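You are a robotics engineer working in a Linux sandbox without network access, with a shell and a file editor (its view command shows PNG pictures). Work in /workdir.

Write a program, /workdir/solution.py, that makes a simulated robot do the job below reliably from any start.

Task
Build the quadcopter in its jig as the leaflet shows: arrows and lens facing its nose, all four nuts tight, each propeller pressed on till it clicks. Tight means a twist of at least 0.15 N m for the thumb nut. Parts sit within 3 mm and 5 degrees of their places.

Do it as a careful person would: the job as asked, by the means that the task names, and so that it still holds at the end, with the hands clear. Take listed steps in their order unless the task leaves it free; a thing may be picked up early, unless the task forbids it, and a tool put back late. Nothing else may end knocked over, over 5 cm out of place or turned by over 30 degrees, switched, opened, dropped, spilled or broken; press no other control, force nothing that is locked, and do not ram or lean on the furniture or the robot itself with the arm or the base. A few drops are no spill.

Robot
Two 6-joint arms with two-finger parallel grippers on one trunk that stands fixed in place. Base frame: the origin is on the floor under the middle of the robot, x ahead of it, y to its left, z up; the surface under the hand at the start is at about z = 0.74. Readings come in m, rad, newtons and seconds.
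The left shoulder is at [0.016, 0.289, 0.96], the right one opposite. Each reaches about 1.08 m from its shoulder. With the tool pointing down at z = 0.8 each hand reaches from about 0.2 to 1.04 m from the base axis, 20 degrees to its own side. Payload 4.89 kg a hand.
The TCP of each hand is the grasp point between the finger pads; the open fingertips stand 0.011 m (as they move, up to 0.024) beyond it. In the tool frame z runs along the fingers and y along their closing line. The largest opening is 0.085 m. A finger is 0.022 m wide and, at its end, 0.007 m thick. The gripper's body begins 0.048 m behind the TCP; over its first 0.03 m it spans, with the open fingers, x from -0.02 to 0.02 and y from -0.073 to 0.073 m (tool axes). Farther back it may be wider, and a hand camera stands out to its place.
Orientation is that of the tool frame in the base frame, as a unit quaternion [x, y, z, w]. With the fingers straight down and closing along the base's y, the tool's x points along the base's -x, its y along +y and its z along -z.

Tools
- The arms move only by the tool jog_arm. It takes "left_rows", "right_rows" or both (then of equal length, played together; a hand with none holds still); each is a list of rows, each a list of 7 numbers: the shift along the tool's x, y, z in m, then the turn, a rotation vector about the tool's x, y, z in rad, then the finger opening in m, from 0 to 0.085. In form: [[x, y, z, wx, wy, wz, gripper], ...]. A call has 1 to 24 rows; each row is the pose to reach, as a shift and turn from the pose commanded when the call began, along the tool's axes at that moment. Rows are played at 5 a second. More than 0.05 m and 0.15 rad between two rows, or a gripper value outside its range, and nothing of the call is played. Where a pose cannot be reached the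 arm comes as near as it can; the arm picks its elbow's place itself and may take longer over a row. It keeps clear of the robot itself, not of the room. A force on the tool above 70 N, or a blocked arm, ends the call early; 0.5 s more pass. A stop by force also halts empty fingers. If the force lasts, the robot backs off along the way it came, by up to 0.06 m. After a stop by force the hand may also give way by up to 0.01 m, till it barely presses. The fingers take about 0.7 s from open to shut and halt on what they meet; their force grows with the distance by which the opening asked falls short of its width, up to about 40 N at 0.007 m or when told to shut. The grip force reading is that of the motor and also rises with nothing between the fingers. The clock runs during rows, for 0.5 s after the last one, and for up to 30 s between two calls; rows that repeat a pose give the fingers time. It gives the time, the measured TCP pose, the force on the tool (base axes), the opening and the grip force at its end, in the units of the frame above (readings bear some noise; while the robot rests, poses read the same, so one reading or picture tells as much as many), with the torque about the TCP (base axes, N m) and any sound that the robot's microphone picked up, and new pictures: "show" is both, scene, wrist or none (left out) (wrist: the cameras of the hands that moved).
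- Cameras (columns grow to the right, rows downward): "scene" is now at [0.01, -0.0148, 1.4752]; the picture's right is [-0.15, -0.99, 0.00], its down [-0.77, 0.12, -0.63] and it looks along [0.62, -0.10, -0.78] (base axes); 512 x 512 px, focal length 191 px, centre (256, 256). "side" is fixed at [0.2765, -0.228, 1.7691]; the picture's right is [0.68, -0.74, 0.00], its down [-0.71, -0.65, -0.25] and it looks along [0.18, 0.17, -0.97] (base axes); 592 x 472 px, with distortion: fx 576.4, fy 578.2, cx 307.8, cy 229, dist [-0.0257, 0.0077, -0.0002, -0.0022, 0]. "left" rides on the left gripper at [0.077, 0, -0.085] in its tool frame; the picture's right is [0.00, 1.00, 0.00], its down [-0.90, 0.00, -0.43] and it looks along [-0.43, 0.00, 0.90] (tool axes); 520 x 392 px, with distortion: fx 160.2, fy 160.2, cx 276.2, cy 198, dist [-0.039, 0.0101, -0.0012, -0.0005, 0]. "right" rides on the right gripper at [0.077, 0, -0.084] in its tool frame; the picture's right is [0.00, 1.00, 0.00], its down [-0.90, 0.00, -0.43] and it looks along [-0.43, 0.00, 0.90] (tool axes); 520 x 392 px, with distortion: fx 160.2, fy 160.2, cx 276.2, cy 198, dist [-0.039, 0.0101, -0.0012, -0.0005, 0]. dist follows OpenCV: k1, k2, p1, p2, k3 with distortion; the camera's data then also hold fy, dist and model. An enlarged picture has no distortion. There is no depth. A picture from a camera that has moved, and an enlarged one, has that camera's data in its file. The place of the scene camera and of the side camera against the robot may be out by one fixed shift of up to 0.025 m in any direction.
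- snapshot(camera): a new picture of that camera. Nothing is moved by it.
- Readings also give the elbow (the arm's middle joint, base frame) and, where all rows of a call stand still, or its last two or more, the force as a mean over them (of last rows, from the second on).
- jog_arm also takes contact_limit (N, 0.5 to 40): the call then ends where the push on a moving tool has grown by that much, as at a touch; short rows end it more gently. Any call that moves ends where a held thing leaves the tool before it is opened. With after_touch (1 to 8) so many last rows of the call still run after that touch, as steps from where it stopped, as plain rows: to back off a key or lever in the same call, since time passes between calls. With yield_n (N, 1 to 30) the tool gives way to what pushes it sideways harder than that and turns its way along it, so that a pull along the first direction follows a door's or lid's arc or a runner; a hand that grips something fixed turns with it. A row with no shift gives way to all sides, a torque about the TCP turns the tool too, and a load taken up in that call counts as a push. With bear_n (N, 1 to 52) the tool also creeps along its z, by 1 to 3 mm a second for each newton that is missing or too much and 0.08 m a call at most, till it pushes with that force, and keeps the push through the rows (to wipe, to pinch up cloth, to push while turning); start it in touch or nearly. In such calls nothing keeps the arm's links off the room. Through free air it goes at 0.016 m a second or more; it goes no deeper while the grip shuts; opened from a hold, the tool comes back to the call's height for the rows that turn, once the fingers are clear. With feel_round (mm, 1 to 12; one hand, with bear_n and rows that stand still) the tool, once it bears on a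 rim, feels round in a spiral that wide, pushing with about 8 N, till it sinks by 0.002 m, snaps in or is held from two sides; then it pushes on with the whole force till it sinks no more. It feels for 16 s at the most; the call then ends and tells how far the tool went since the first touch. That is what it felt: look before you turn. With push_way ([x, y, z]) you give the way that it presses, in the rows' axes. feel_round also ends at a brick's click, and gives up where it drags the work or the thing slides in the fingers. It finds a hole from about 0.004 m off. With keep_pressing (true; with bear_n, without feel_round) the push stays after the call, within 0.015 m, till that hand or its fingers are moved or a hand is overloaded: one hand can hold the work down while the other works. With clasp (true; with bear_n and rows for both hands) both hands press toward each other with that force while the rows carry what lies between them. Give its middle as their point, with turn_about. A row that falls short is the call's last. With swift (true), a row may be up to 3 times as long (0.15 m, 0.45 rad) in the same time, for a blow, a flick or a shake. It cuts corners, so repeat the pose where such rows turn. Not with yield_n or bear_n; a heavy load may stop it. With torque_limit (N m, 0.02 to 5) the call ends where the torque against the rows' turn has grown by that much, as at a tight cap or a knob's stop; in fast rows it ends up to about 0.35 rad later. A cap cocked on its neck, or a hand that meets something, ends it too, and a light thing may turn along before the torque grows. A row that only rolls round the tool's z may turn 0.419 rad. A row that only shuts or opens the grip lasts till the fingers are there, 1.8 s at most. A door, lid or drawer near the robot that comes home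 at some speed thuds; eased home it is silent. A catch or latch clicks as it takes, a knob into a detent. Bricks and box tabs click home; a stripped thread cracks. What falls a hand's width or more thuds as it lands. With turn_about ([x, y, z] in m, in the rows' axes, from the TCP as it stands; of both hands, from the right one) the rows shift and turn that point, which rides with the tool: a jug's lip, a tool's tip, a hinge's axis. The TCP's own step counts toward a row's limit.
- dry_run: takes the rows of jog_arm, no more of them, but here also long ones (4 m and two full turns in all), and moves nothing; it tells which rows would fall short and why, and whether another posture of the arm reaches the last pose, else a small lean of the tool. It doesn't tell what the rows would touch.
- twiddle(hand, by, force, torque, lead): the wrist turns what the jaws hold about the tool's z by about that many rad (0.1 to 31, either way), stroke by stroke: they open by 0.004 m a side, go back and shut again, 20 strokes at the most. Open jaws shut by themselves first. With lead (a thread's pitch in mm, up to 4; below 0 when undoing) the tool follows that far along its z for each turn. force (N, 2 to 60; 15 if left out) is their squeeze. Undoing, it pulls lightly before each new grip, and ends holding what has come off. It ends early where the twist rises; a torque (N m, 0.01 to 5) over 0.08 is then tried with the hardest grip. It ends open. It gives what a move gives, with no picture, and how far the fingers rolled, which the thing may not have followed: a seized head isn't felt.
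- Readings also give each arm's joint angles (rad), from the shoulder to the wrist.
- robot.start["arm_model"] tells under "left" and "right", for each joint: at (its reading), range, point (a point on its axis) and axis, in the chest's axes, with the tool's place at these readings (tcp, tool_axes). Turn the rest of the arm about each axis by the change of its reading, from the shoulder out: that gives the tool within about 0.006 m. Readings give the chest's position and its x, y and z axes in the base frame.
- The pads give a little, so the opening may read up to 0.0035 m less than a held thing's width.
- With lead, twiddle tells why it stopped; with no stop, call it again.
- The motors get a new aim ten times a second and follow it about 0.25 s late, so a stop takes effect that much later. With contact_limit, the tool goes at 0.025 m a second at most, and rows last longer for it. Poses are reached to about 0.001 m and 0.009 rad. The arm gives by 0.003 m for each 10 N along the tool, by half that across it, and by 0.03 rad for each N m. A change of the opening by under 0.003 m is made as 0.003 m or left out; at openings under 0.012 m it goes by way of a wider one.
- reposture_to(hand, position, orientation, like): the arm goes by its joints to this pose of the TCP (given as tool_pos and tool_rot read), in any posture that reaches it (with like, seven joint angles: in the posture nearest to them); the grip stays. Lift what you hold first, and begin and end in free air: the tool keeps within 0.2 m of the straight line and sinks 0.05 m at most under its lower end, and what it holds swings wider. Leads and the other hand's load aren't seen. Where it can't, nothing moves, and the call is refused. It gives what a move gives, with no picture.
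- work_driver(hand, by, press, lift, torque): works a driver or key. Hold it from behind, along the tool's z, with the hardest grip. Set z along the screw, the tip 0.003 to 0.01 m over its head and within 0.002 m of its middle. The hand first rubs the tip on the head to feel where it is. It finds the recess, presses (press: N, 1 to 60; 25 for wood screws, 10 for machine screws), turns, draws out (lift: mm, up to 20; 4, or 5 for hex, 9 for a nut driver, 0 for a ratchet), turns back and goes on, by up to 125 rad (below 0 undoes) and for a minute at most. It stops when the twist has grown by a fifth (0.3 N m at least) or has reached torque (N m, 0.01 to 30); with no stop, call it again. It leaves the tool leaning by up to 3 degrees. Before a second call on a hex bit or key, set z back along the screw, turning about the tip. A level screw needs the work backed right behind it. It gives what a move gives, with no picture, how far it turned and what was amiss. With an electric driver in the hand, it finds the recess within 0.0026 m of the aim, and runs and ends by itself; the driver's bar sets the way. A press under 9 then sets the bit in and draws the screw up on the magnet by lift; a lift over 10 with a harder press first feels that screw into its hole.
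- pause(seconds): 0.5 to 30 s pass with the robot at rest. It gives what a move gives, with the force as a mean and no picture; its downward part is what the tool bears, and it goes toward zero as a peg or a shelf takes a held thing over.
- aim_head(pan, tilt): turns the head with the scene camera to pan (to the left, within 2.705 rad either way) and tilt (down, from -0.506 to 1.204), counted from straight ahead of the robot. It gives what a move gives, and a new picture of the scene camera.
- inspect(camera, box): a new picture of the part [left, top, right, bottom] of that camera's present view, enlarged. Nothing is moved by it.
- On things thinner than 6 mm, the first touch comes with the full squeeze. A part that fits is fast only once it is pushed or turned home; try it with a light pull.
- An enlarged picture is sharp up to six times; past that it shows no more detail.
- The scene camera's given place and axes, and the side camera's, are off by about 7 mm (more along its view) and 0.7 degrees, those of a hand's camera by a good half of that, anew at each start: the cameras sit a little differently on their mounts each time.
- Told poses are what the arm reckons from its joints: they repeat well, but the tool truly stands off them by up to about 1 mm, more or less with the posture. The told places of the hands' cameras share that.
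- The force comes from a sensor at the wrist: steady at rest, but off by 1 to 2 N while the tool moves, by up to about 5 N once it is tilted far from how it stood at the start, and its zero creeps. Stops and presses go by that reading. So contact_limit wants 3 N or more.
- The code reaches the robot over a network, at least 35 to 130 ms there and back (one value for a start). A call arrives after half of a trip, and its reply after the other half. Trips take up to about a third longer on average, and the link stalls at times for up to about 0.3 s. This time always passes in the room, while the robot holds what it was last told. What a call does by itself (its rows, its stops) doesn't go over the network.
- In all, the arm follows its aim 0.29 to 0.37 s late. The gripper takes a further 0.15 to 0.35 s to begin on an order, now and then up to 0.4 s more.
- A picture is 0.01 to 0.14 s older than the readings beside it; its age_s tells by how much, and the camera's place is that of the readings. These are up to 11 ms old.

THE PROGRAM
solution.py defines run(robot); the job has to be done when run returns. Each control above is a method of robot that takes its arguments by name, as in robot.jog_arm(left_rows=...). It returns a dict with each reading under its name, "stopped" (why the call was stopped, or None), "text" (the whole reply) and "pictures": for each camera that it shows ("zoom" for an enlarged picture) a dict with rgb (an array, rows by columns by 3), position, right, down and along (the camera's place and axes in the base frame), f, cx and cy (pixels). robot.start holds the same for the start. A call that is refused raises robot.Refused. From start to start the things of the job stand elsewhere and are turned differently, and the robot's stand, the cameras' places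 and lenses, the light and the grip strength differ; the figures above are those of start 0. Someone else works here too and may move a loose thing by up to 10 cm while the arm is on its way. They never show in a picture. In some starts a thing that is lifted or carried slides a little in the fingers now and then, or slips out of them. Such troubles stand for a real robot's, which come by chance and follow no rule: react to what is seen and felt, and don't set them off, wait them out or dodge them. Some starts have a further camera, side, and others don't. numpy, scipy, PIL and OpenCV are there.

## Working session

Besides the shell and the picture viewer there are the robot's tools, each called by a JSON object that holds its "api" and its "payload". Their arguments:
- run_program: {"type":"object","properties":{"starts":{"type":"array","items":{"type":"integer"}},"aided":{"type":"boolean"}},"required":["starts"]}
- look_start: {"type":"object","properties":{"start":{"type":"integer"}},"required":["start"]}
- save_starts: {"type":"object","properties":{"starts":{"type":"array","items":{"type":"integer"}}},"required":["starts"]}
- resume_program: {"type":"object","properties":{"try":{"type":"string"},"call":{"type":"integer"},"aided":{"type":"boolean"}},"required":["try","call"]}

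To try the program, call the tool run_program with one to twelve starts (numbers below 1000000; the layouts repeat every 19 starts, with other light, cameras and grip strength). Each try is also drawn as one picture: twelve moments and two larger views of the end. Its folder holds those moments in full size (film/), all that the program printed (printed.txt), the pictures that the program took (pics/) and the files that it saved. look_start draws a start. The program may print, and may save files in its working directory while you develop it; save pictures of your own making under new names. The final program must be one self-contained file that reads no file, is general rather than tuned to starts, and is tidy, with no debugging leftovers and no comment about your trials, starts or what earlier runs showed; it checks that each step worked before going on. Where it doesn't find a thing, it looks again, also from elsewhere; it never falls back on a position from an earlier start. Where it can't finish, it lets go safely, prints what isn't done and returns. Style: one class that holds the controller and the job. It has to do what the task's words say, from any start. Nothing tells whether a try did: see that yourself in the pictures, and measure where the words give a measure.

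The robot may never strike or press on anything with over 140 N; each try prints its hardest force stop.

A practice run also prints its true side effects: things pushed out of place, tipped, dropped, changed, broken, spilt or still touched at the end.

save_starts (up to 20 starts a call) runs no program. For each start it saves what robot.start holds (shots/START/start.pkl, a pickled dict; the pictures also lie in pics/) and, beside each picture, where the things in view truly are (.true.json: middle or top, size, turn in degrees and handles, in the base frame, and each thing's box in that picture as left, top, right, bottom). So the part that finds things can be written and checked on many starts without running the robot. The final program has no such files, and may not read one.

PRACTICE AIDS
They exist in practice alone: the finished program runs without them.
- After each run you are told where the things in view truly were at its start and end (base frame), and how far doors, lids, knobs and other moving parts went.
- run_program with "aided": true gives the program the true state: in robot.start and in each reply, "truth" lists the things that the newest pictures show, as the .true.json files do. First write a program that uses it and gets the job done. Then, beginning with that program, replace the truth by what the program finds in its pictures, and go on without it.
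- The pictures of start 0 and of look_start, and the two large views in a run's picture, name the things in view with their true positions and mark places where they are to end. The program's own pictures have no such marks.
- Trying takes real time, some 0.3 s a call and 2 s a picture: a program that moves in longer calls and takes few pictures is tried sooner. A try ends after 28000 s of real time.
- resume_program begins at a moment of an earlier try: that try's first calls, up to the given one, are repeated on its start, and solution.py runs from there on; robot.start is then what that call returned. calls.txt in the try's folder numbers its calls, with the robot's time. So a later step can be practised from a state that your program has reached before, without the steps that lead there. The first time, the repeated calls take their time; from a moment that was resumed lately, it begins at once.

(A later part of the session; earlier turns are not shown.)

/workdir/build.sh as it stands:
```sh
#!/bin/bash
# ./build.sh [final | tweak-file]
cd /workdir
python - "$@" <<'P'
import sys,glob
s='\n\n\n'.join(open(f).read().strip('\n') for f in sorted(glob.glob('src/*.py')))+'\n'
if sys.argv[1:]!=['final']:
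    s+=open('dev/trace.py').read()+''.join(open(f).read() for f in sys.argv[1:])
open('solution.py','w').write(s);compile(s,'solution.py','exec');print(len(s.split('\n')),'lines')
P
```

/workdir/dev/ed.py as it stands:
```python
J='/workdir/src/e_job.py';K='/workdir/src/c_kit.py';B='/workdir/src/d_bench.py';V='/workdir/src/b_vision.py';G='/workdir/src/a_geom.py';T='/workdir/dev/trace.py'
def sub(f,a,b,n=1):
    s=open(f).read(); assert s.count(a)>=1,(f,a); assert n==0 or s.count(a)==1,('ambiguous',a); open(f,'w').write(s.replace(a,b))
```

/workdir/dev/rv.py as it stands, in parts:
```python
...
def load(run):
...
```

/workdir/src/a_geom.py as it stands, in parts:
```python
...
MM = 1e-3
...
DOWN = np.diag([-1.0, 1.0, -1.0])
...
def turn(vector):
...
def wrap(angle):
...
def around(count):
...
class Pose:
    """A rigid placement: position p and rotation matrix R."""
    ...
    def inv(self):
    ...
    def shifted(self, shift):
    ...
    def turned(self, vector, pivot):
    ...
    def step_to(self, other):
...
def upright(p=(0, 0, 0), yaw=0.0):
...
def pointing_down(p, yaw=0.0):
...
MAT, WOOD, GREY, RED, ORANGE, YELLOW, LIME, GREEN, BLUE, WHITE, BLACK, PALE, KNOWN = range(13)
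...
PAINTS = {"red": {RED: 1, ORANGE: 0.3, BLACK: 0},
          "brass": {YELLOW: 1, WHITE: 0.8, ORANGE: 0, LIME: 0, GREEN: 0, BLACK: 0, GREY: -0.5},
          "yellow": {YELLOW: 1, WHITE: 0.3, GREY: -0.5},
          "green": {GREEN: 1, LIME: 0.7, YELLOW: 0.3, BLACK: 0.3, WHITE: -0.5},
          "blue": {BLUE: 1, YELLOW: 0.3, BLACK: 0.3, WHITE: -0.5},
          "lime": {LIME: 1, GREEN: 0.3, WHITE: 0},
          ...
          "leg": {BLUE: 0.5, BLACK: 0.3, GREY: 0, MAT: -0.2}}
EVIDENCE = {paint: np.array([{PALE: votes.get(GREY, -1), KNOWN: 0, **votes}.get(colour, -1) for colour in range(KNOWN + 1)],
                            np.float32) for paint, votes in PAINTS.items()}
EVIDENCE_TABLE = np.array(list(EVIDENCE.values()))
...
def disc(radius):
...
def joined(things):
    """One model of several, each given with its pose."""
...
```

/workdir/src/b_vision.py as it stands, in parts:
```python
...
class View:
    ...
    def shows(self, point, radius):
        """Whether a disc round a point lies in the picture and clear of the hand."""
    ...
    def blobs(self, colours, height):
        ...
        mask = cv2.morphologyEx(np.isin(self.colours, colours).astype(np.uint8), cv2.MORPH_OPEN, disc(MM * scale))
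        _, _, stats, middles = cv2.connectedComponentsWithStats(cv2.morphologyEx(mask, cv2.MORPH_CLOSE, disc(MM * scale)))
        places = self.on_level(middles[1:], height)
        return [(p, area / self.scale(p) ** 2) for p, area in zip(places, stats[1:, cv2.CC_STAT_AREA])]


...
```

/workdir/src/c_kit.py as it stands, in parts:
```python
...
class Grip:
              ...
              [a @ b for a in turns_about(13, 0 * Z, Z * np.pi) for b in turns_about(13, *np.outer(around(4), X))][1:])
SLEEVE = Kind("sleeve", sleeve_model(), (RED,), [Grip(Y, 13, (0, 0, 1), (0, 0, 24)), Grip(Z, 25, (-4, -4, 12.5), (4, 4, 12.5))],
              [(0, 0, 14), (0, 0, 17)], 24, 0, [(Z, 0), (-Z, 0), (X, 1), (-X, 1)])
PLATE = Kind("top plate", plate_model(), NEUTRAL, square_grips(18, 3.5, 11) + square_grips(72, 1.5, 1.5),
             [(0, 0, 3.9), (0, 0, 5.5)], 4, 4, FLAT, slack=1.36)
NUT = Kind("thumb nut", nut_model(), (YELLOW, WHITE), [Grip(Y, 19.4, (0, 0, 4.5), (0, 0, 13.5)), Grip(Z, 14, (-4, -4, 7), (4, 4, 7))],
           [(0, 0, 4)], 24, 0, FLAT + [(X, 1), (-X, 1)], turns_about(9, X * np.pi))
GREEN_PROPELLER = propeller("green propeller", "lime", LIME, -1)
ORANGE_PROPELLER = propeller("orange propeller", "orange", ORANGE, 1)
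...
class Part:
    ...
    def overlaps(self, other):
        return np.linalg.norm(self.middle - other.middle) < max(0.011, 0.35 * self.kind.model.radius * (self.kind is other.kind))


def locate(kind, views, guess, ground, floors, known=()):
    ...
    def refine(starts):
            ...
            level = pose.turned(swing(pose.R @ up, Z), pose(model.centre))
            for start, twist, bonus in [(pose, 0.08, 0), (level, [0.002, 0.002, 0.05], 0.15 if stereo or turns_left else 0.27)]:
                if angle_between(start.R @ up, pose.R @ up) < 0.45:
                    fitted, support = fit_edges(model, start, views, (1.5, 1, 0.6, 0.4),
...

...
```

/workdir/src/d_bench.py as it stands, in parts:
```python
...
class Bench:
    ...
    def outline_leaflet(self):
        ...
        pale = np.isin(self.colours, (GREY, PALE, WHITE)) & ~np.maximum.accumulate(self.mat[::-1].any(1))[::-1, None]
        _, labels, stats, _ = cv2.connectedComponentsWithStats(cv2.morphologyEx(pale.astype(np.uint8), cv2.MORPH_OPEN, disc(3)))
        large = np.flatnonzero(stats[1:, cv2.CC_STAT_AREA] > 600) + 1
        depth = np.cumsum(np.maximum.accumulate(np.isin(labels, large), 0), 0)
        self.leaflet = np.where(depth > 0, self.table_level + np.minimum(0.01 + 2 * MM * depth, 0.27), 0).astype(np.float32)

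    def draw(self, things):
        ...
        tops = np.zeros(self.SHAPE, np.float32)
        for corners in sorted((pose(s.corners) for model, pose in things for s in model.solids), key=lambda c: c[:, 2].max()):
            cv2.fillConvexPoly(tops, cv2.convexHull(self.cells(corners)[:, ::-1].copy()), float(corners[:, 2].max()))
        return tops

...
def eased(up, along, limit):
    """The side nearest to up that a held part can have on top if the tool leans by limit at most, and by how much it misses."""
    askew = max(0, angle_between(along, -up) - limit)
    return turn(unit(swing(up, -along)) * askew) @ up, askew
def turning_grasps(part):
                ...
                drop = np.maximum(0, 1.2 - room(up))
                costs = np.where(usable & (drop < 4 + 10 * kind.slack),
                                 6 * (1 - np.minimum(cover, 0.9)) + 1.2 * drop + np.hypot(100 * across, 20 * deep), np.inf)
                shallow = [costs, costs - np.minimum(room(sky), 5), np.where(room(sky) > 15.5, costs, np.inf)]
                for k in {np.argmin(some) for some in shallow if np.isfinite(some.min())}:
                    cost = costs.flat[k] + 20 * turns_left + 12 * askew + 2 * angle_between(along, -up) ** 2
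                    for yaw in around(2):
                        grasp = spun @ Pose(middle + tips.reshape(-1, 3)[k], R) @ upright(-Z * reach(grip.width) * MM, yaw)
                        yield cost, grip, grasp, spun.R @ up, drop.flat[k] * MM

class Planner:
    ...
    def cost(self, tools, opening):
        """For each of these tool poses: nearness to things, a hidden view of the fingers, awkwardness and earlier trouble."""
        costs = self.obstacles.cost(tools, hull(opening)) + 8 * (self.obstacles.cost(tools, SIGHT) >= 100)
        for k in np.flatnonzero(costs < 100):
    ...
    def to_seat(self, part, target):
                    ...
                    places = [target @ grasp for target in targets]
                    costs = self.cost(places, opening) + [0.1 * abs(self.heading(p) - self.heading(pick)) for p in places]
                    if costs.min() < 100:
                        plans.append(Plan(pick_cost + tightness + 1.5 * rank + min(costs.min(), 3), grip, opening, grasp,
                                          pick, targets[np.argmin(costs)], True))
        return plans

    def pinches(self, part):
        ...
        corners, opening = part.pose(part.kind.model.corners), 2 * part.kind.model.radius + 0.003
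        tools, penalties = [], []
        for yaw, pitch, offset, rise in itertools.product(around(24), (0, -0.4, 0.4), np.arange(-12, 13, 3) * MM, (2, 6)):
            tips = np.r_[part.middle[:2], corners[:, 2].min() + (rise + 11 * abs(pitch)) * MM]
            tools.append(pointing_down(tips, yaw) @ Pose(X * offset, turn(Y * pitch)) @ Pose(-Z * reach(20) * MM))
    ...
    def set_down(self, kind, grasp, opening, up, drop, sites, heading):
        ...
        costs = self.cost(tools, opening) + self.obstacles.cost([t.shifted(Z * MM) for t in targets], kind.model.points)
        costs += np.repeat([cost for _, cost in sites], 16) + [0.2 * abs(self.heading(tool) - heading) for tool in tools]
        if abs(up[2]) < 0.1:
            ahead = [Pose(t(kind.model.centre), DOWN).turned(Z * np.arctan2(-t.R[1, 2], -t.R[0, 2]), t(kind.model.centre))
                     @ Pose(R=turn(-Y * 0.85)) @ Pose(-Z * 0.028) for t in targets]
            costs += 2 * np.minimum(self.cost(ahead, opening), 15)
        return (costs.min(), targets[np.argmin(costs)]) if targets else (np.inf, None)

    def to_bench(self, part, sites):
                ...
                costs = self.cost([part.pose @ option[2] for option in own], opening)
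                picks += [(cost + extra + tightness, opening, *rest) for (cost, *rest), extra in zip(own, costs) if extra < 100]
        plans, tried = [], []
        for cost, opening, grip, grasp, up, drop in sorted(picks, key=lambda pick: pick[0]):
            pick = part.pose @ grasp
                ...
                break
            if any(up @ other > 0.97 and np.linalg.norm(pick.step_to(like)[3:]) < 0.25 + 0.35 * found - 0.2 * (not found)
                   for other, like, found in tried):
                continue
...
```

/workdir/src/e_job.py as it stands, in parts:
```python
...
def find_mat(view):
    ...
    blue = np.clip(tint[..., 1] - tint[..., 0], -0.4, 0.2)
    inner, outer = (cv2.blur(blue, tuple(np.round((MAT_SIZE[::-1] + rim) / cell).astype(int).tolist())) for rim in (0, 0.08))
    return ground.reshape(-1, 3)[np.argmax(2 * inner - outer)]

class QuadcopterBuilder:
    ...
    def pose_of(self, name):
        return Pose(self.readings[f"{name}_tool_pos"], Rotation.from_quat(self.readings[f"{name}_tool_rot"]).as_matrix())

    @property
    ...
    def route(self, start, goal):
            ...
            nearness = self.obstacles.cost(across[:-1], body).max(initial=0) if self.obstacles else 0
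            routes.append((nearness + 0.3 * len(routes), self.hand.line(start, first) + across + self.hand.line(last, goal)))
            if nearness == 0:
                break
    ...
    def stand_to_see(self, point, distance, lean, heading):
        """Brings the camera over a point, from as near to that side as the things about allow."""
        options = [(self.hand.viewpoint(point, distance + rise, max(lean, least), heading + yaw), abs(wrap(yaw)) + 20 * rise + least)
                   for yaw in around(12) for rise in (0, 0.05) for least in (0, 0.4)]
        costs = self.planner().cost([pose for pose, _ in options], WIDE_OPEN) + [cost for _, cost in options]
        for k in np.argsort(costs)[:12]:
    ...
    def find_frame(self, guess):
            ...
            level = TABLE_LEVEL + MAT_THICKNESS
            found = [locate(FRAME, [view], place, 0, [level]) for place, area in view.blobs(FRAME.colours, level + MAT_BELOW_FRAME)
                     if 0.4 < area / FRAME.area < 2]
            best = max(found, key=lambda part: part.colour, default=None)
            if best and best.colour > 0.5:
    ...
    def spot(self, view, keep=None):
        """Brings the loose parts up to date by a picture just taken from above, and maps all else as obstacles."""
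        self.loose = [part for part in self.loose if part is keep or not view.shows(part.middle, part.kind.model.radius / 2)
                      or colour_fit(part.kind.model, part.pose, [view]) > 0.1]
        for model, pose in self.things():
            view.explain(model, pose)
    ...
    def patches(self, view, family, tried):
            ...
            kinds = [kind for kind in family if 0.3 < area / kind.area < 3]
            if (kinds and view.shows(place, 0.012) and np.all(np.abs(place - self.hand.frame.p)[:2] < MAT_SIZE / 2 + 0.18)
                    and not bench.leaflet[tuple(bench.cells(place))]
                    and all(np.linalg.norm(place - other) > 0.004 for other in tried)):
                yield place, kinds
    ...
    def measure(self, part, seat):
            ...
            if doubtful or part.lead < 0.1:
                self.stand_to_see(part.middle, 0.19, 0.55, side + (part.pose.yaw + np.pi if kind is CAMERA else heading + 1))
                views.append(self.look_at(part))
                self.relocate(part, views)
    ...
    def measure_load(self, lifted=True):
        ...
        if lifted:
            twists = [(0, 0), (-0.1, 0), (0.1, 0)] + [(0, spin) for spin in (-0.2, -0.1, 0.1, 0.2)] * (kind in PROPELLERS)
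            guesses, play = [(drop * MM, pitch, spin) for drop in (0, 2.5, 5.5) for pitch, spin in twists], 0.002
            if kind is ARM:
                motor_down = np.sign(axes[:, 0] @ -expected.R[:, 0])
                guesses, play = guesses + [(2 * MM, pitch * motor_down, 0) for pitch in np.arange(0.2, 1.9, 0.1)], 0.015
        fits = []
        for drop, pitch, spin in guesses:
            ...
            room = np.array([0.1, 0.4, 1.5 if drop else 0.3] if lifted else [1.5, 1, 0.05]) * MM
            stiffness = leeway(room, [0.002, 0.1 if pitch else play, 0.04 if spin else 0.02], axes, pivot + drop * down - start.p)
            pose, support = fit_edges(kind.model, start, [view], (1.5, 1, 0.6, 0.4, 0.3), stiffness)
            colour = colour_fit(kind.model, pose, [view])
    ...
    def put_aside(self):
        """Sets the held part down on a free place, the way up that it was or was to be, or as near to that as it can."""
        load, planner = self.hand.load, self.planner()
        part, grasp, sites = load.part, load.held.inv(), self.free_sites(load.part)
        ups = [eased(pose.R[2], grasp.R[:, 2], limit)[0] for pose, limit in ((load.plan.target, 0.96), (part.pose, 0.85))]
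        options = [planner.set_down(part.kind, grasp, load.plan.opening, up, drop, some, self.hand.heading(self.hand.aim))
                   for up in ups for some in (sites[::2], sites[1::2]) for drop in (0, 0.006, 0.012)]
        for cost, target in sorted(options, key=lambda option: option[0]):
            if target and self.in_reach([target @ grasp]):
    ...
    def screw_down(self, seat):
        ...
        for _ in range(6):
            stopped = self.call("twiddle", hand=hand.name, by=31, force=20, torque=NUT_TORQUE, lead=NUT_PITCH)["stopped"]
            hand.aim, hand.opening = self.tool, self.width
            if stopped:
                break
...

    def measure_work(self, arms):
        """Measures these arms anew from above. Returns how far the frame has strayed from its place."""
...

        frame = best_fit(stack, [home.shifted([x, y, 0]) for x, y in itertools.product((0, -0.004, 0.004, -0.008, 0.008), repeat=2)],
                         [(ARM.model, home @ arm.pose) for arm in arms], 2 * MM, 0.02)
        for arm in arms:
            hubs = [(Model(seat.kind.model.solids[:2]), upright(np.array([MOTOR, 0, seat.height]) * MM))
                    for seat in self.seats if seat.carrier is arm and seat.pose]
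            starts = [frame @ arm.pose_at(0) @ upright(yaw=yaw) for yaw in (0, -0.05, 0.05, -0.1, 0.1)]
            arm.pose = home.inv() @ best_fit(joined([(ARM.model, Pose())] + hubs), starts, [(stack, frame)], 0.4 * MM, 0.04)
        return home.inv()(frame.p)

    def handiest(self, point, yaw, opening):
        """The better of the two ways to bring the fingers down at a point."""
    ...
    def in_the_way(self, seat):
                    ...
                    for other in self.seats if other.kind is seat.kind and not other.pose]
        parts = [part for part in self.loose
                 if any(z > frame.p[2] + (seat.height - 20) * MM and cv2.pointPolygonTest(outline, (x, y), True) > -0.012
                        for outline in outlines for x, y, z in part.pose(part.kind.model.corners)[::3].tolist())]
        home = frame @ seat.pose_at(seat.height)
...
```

```bash
cd /workdir && cp -r src old/src_017pre && python - <<'E'
import sys; sys.path.insert(0,'dev')
from ed import *
sub(G,'''EVIDENCE = {paint: np.array([{PALE: votes.get(GREY, -1), KNOWN: 0, **votes}.get(colour, -1) for colour in range(KNOWN + 1)],
                            np.float32) for paint, votes in PAINTS.items()}''',
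'''EVIDENCE = {paint: np.float32([{PALE: votes.get(GREY, -1), KNOWN: 0, **votes}.get(colour, -1)
                               for colour in range(KNOWN + 1)]) for paint, votes in PAINTS.items()}''')
sub(V,'''        _, _, stats, middles = cv2.connectedComponentsWithStats(cv2.morphologyEx(mask, cv2.MORPH_CLOSE, disc(MM * scale)))
''','''        mask = cv2.morphologyEx(mask, cv2.MORPH_CLOSE, disc(MM * scale))
        _, _, stats, middles = cv2.connectedComponentsWithStats(mask)
''')
sub(K,'''SLEEVE = Kind("sleeve", sleeve_model(), (RED,), [Grip(Y, 13, (0, 0, 1), (0, 0, 24)), Grip(Z, 25, (-4, -4, 12.5), (4, 4, 12.5))],
''','''SLEEVE = Kind("sleeve", sleeve_model(), (RED,),
              [Grip(Y, 13, (0, 0, 1), (0, 0, 24)), Grip(Z, 25, (-4, -4, 12.5), (4, 4, 12.5))],
''')
sub(K,'''NUT = Kind("thumb nut", nut_model(), (YELLOW, WHITE), [Grip(Y, 19.4, (0, 0, 4.5), (0, 0, 13.5)), Grip(Z, 14, (-4, -4, 7), (4, 4, 7))],
''','''NUT = Kind("thumb nut", nut_model(), (YELLOW, WHITE),
           [Grip(Y, 19.4, (0, 0, 4.5), (0, 0, 13.5)), Grip(Z, 14, (-4, -4, 7), (4, 4, 7))],
''')
sub(K,'''        return np.linalg.norm(self.middle - other.middle) < max(0.011, 0.35 * self.kind.model.radius * (self.kind is other.kind))
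''','''        least = max(0.011, 0.35 * self.kind.model.radius * (self.kind is other.kind))
        return np.linalg.norm(self.middle - other.middle) < least
''')
sub(K,'''            for start, twist, bonus in [(pose, 0.08, 0), (level, [0.002, 0.002, 0.05], 0.15 if stereo or turns_left else 0.27)]:
''','''            for_resting = 0.15 if stereo or turns_left else 0.27
            for start, twist, bonus in [(pose, 0.08, 0), (level, [0.002, 0.002, 0.05], for_resting)]:
''')
sub(B,'''        _, labels, stats, _ = cv2.connectedComponentsWithStats(cv2.morphologyEx(pale.astype(np.uint8), cv2.MORPH_OPEN, disc(3)))
''','''        pale = cv2.morphologyEx(pale.astype(np.uint8), cv2.MORPH_OPEN, disc(3))
        _, labels, stats, _ = cv2.connectedComponentsWithStats(pale)
''')
sub(B,'''        self.leaflet = np.where(depth > 0, self.table_level + np.minimum(0.01 + 2 * MM * depth, 0.27), 0).astype(np.float32)
''','''        self.leaflet = np.float32((depth > 0) * (self.table_level + np.minimum(0.01 + 2 * MM * depth, 0.27)))
''')
sub(B,'''        for corners in sorted((pose(s.corners) for model, pose in things for s in model.solids), key=lambda c: c[:, 2].max()):
''','''        solids = [pose(solid.corners) for model, pose in things for solid in model.solids]
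        for corners in sorted(solids, key=lambda corners: corners[:, 2].max()):
''')
sub(B,'''    """The side nearest to up that a held part can have on top if the tool leans by limit at most, and by how much it misses."""
''','''    """The side nearest to up that a held part can have on top with the tool leaning by limit at most, and its miss."""
''')
sub(B,'''                costs = np.where(usable & (drop < 4 + 10 * kind.slack),
                                 6 * (1 - np.minimum(cover, 0.9)) + 1.2 * drop + np.hypot(100 * across, 20 * deep), np.inf)
''','''                costs = 6 * (1 - np.minimum(cover, 0.9)) + 1.2 * drop + np.hypot(100 * across, 20 * deep)
                costs = np.where(usable & (drop < 4 + 10 * kind.slack), costs, np.inf)
''')
sub(B,'''                    for yaw in around(2):
                        grasp = spun @ Pose(middle + tips.reshape(-1, 3)[k], R) @ upright(-Z * reach(grip.width) * MM, yaw)
''','''                    at_tips = spun @ Pose(middle + tips.reshape(-1, 3)[k], R)
                    for yaw in around(2):
                        grasp = at_tips @ upright(-Z * reach(grip.width) * MM, yaw)
''')
sub(B,'''        """For each of these tool poses: nearness to things, a hidden view of the fingers, awkwardness and earlier trouble."""
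''','''        """For each tool pose: nearness to things, a hidden view of the fingers, awkwardness and past setbacks."""
''')
sub(B,'''                    costs = self.cost(places, opening) + [0.1 * abs(self.heading(p) - self.heading(pick)) for p in places]
                    if costs.min() < 100:
                        plans.append(Plan(pick_cost + tightness + 1.5 * rank + min(costs.min(), 3), grip, opening, grasp,
                                          pick, targets[np.argmin(costs)], True))
''','''                    rolls = np.abs([self.heading(place) - self.heading(pick) for place in places])
                    costs = self.cost(places, opening) + 0.1 * rolls
                    if costs.min() < 100:
                        cost = pick_cost + tightness + 1.5 * rank + min(costs.min(), 3)
                        plans.append(Plan(cost, grip, opening, grasp, pick, targets[np.argmin(costs)], True))
''')
sub(B,'''        tools, penalties = [], []
        for yaw, pitch, offset, rise in itertools.product(around(24), (0, -0.4, 0.4), np.arange(-12, 13, 3) * MM, (2, 6)):
''','''        tools, penalties, offsets = [], [], np.arange(-12, 13, 3) * MM
        for yaw, pitch, offset, rise in itertools.product(around(24), (0, -0.4, 0.4), offsets, (2, 6)):
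''')
sub(B,'''        costs += np.repeat([cost for _, cost in sites], 16) + [0.2 * abs(self.heading(tool) - heading) for tool in tools]
        if abs(up[2]) < 0.1:
            ahead = [Pose(t(kind.model.centre), DOWN).turned(Z * np.arctan2(-t.R[1, 2], -t.R[0, 2]), t(kind.model.centre))
                     @ Pose(R=turn(-Y * 0.85)) @ Pose(-Z * 0.028) for t in targets]
''','''        costs += np.repeat([cost for _, cost in sites], 16)
        costs += [0.2 * abs(self.heading(tool) - heading) for tool in tools]
        if abs(up[2]) < 0.1:
            ahead = [pointing_down(t(kind.model.centre), np.arctan2(-t.R[1, 2], -t.R[0, 2]))
                     @ Pose(R=turn(-Y * 0.85)) @ Pose(-Z * 0.028) for t in targets]
''')
sub(B,'''                picks += [(cost + extra + tightness, opening, *rest) for (cost, *rest), extra in zip(own, costs) if extra < 100]
''','''                picks += [(cost + extra + tightness, opening, *rest)
                          for (cost, *rest), extra in zip(own, costs) if extra < 100]
''')
sub(B,'''            if any(up @ other > 0.97 and np.linalg.norm(pick.step_to(like)[3:]) < 0.25 + 0.35 * found - 0.2 * (not found)
''','''            if any(up @ other > 0.97 and np.linalg.norm(pick.step_to(like)[3:]) < (0.6 if found else 0.05)
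''')
sub(J,'''    inner, outer = (cv2.blur(blue, tuple(np.round((MAT_SIZE[::-1] + rim) / cell).astype(int).tolist())) for rim in (0, 0.08))
''','''    inner, outer = (cv2.blur(blue, tuple(round(side / cell) for side in MAT_SIZE[::-1] + rim)) for rim in (0, 0.08))
''')
sub(J,'''        return Pose(self.readings[f"{name}_tool_pos"], Rotation.from_quat(self.readings[f"{name}_tool_rot"]).as_matrix())
''','''        position, orientation = self.readings[f"{name}_tool_pos"], self.readings[f"{name}_tool_rot"]
        return Pose(position, Rotation.from_quat(orientation).as_matrix())
''')
sub(J,'''            routes.append((nearness + 0.3 * len(routes), self.hand.line(start, first) + across + self.hand.line(last, goal)))
''','''            poses = self.hand.line(start, first) + across + self.hand.line(last, goal)
            routes.append((nearness + 0.3 * len(routes), poses))
''')
sub(J,'''        options = [(self.hand.viewpoint(point, distance + rise, max(lean, least), heading + yaw), abs(wrap(yaw)) + 20 * rise + least)
''','''        options = [(self.hand.viewpoint(point, distance + rise, max(lean, least), heading + yaw),
                    abs(wrap(yaw)) + 20 * rise + least)
''')
sub(J,'''            found = [locate(FRAME, [view], place, 0, [level]) for place, area in view.blobs(FRAME.colours, level + MAT_BELOW_FRAME)
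                     if 0.4 < area / FRAME.area < 2]
''','''            blobs = view.blobs(FRAME.colours, level + MAT_BELOW_FRAME)
            found = [locate(FRAME, [view], place, 0, [level]) for place, area in blobs if 0.4 < area / FRAME.area < 2]
''')
sub(J,'''        self.loose = [part for part in self.loose if part is keep or not view.shows(part.middle, part.kind.model.radius / 2)
''','''        self.loose = [part for part in self.loose
                      if part is keep or not view.shows(part.middle, part.kind.model.radius / 2)
''')
sub(J,'''            if (kinds and view.shows(place, 0.012) and np.all(np.abs(place - self.hand.frame.p)[:2] < MAT_SIZE / 2 + 0.18)
                    and not bench.leaflet[tuple(bench.cells(place))]
''','''            near_mat = np.all(np.abs(place - self.hand.frame.p)[:2] < MAT_SIZE / 2 + 0.18)
            if (kinds and near_mat and view.shows(place, 0.012) and not bench.leaflet[tuple(bench.cells(place))]
''')
sub(J,'''                self.stand_to_see(part.middle, 0.19, 0.55, side + (part.pose.yaw + np.pi if kind is CAMERA else heading + 1))
''','''                telling = part.pose.yaw + np.pi if kind is CAMERA else heading + 1
                self.stand_to_see(part.middle, 0.19, 0.55, telling + side)
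''')
sub(J,'''            twists = [(0, 0), (-0.1, 0), (0.1, 0)] + [(0, spin) for spin in (-0.2, -0.1, 0.1, 0.2)] * (kind in PROPELLERS)
''','''            spins = (-0.2, -0.1, 0.1, 0.2) if kind in PROPELLERS else ()
            twists = [(0, 0), (-0.1, 0), (0.1, 0)] + [(0, spin) for spin in spins]
''')
sub(J,'''                guesses, play = guesses + [(2 * MM, pitch * motor_down, 0) for pitch in np.arange(0.2, 1.9, 0.1)], 0.015
''','''                guesses += [(2 * MM, pitch * motor_down, 0) for pitch in np.arange(0.2, 1.9, 0.1)]
                play = 0.015
''')
sub(J,'''            stiffness = leeway(room, [0.002, 0.1 if pitch else play, 0.04 if spin else 0.02], axes, pivot + drop * down - start.p)
''','''            twist = [0.002, 0.1 if pitch else play, 0.04 if spin else 0.02]
            stiffness = leeway(room, twist, axes, pivot + drop * down - start.p)
''')
sub(J,'''        """Sets the held part down on a free place, the way up that it was or was to be, or as near to that as it can."""
''','''        """Sets the held part down on a free place, as near as it can to the way up that it was or was to be."""
''')
sub(J,'''        ups = [eased(pose.R[2], grasp.R[:, 2], limit)[0] for pose, limit in ((load.plan.target, 0.96), (part.pose, 0.85))]
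        options = [planner.set_down(part.kind, grasp, load.plan.opening, up, drop, some, self.hand.heading(self.hand.aim))
''','''        along, heading = grasp.R[:, 2], self.hand.heading(self.hand.aim)
        ups = [eased(load.plan.target.R[2], along, 0.96)[0], eased(part.pose.R[2], along, 0.85)[0]]
        options = [planner.set_down(part.kind, grasp, load.plan.opening, up, drop, some, heading)
''')
sub(J,'''        for cost, target in sorted(options, key=lambda option: option[0]):''','''        for _, target in sorted(options, key=lambda option: option[0]):''')
sub(J,'''            stopped = self.call("twiddle", hand=hand.name, by=31, force=20, torque=NUT_TORQUE, lead=NUT_PITCH)["stopped"]
            hand.aim, hand.opening = self.tool, self.width
''','''            reply = self.call("twiddle", hand=hand.name, by=31, force=20, torque=NUT_TORQUE, lead=NUT_PITCH)
            stopped, hand.aim, hand.opening = reply["stopped"], self.tool, self.width
''')
sub(J,'''        frame = best_fit(stack, [home.shifted([x, y, 0]) for x, y in itertools.product((0, -0.004, 0.004, -0.008, 0.008), repeat=2)],
                         [(ARM.model, home @ arm.pose) for arm in arms], 2 * MM, 0.02)
''','''        starts = [home.shifted([x, y, 0]) for x, y in itertools.product((0, -0.004, 0.004, -0.008, 0.008), repeat=2)]
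        frame = best_fit(stack, starts, [(ARM.model, home @ arm.pose) for arm in arms], 2 * MM, 0.02)
''')
sub(J,'''            starts = [frame @ arm.pose_at(0) @ upright(yaw=yaw) for yaw in (0, -0.05, 0.05, -0.1, 0.1)]
            arm.pose = home.inv() @ best_fit(joined([(ARM.model, Pose())] + hubs), starts, [(stack, frame)], 0.4 * MM, 0.04)
''','''            model = joined([(ARM.model, Pose())] + hubs)
            starts = [frame @ arm.pose_at(0) @ upright(yaw=yaw) for yaw in (0, -0.05, 0.05, -0.1, 0.1)]
            arm.pose = home.inv() @ best_fit(model, starts, [(stack, frame)], 0.4 * MM, 0.04)
''')
sub(J,'''        parts = [part for part in self.loose
                 if any(z > frame.p[2] + (seat.height - 20) * MM and cv2.pointPolygonTest(outline, (x, y), True) > -0.012
''','''        harmless = frame.p[2] + (seat.height - 20) * MM
        parts = [part for part in self.loose
                 if any(z > harmless and cv2.pointPolygonTest(outline, (x, y), True) > -0.012
''')
E
grep -n "def pointing_down" -A4 src/a_geom.py; grep -n "def turned" -A5 src/a_geom.py; grep -n "starts" src/*.py | cut -c1-140; ./build.sh final && python dev/lint.py; awk 'length>120{print FILENAME":"FNR": "$0}' src/*.py
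```

```text
98:def pointing_down(p, yaw=0.0):
99-    return Pose(p, turn(Z * yaw) @ DOWN)
100-
101-
102-# ---------------------------------------------------------------- colours
78:    def turned(self, vector, pivot):
79-        R = turn(vector)
80-        return Pose(pivot + R @ (self.p - pivot), R @ self.R)
81-
82-    def nudged(self, step):
83-        """Shifted by step[:3] and turned about its own origin by step[3:]."""
src/c_kit.py:131:        """Orientations from which a search starts: each way of resting, and a spread of others."""
src/c_kit.py:279:    def refine(starts):
src/c_kit.py:280:        colours = [colour_fit(model, pose, views) for pose in starts]
src/c_kit.py:282:        for pose in (pose for pose, colour in zip(starts, colours) if colour > least):
src/e_job.py:646:        def best_fit(model, starts, blockers, shift, twist):
src/e_job.py:649:            fits = dict(fit_edges(model, start, [view], (2, 1.5, 1, 0.6, 0.4), stiffness) for start in starts)
src/e_job.py:651:                       - 0.5 * abs(wrap(pose.yaw - starts[0].yaw)))
src/e_job.py:653:        starts = [home.shifted([x, y, 0]) for x, y in itertools.product((0, -0.004, 0.004, -0.008, 0.008), repeat=2)]
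src/e_job.py:654:        frame = best_fit(stack, starts, [(ARM.model, home @ arm.pose) for arm in arms], 2 * MM, 0.02)
src/e_job.py:659:            starts = [frame @ arm.pose_at(0) @ upright(yaw=yaw) for yaw in (0, -0.05, 0.05, -0.1, 0.1)]
src/e_job.py:660:            arm.pose = home.inv() @ best_fit(model, starts, [(stack, frame)], 0.4 * MM, 0.04)
2110 lines
unused def run
2110 lines; >120: 0 >130: 0 max 120
```

```bash
cd /workdir && python - <<'E'
import re
p='src/e_job.py';s=open(p).read()
a=s.index('    def measure_work');b=s.index('    def handiest')
blk=s[a:b].replace('starts','guesses').replace('model, start, [view]','model, guess, [view]').replace('for start in','for guess in')
open(p,'w').write(s[:a]+blk+s[b:])
p='src/c_kit.py';s=open(p).read()
s=s.replace('refine(starts)','refine(poses)').replace('for pose in starts]','for pose in poses]').replace('zip(starts, colours)','zip(poses, colours)').replace('from which a search starts','from which a search sets out')
open(p,'w').write(s)
E
./build.sh final && python dev/lint.py; awk 'length>120{print FILENAME":"FNR": "$0}' src/*.py; cd dev && python t_work2.py 016_start120 | cut -c1-150; python t_plan.py 2>&1 | tail -5 | cut -c1-200; cd ..; ./build.sh
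```

```text
2110 lines
unused def run
2110 lines; >120: 0 >130: 0 max 120
start120 c436 12 [ 0.07  0.07 -0.91 -0.78 -0.43  0.43] old [ -6.7   0.1   3.8 -12.9  -4.6   5.9]
016_start120 26 3.7 s each
speed controller [0.96 0.   0.27] 3.4 10 cost 15.9 w41 pick tilt 50 head 0.26 tip [-1.23  0.    5.17] -> up (array([0., 0., 1.]), 'gap 0.0') tilt 24 head -0.00 1.0s
top plate [0. 0. 1.] 0.3 4 cost 11.7 w18 pick tilt 0 head 0.30 tip [0.   0.   4.75] -> up (array([0., 0., 1.]), 'gap 0.0') tilt 0 head 0.00 0.5s
top plate [0. 0. 1.] 3.4 4 cost 11.7 w18 pick tilt 0 head 0.26 tip [0.   0.   4.75] -> up (array([0., 0., 1.]), 'gap 0.0') tilt 0 head 0.00 0.5s
motor arm [0. 0. 1.] 0.3 10 cost 11.2 w28 pick tilt 0 head -1.27 tip [91.7  0.  10.5] -> up (array([0., 0., 1.]), 'gap 0.0') tilt 0 head -0.79 1.0s
motor arm [0. 0. 1.] 3.4 10 cost 11.2 w28 pick tilt 0 head -1.31 tip [91.7  0.  10.5] -> up (array([0., 0., 1.]), 'gap 0.0') tilt 0 head -1.18 1.0s
2216 lines
```

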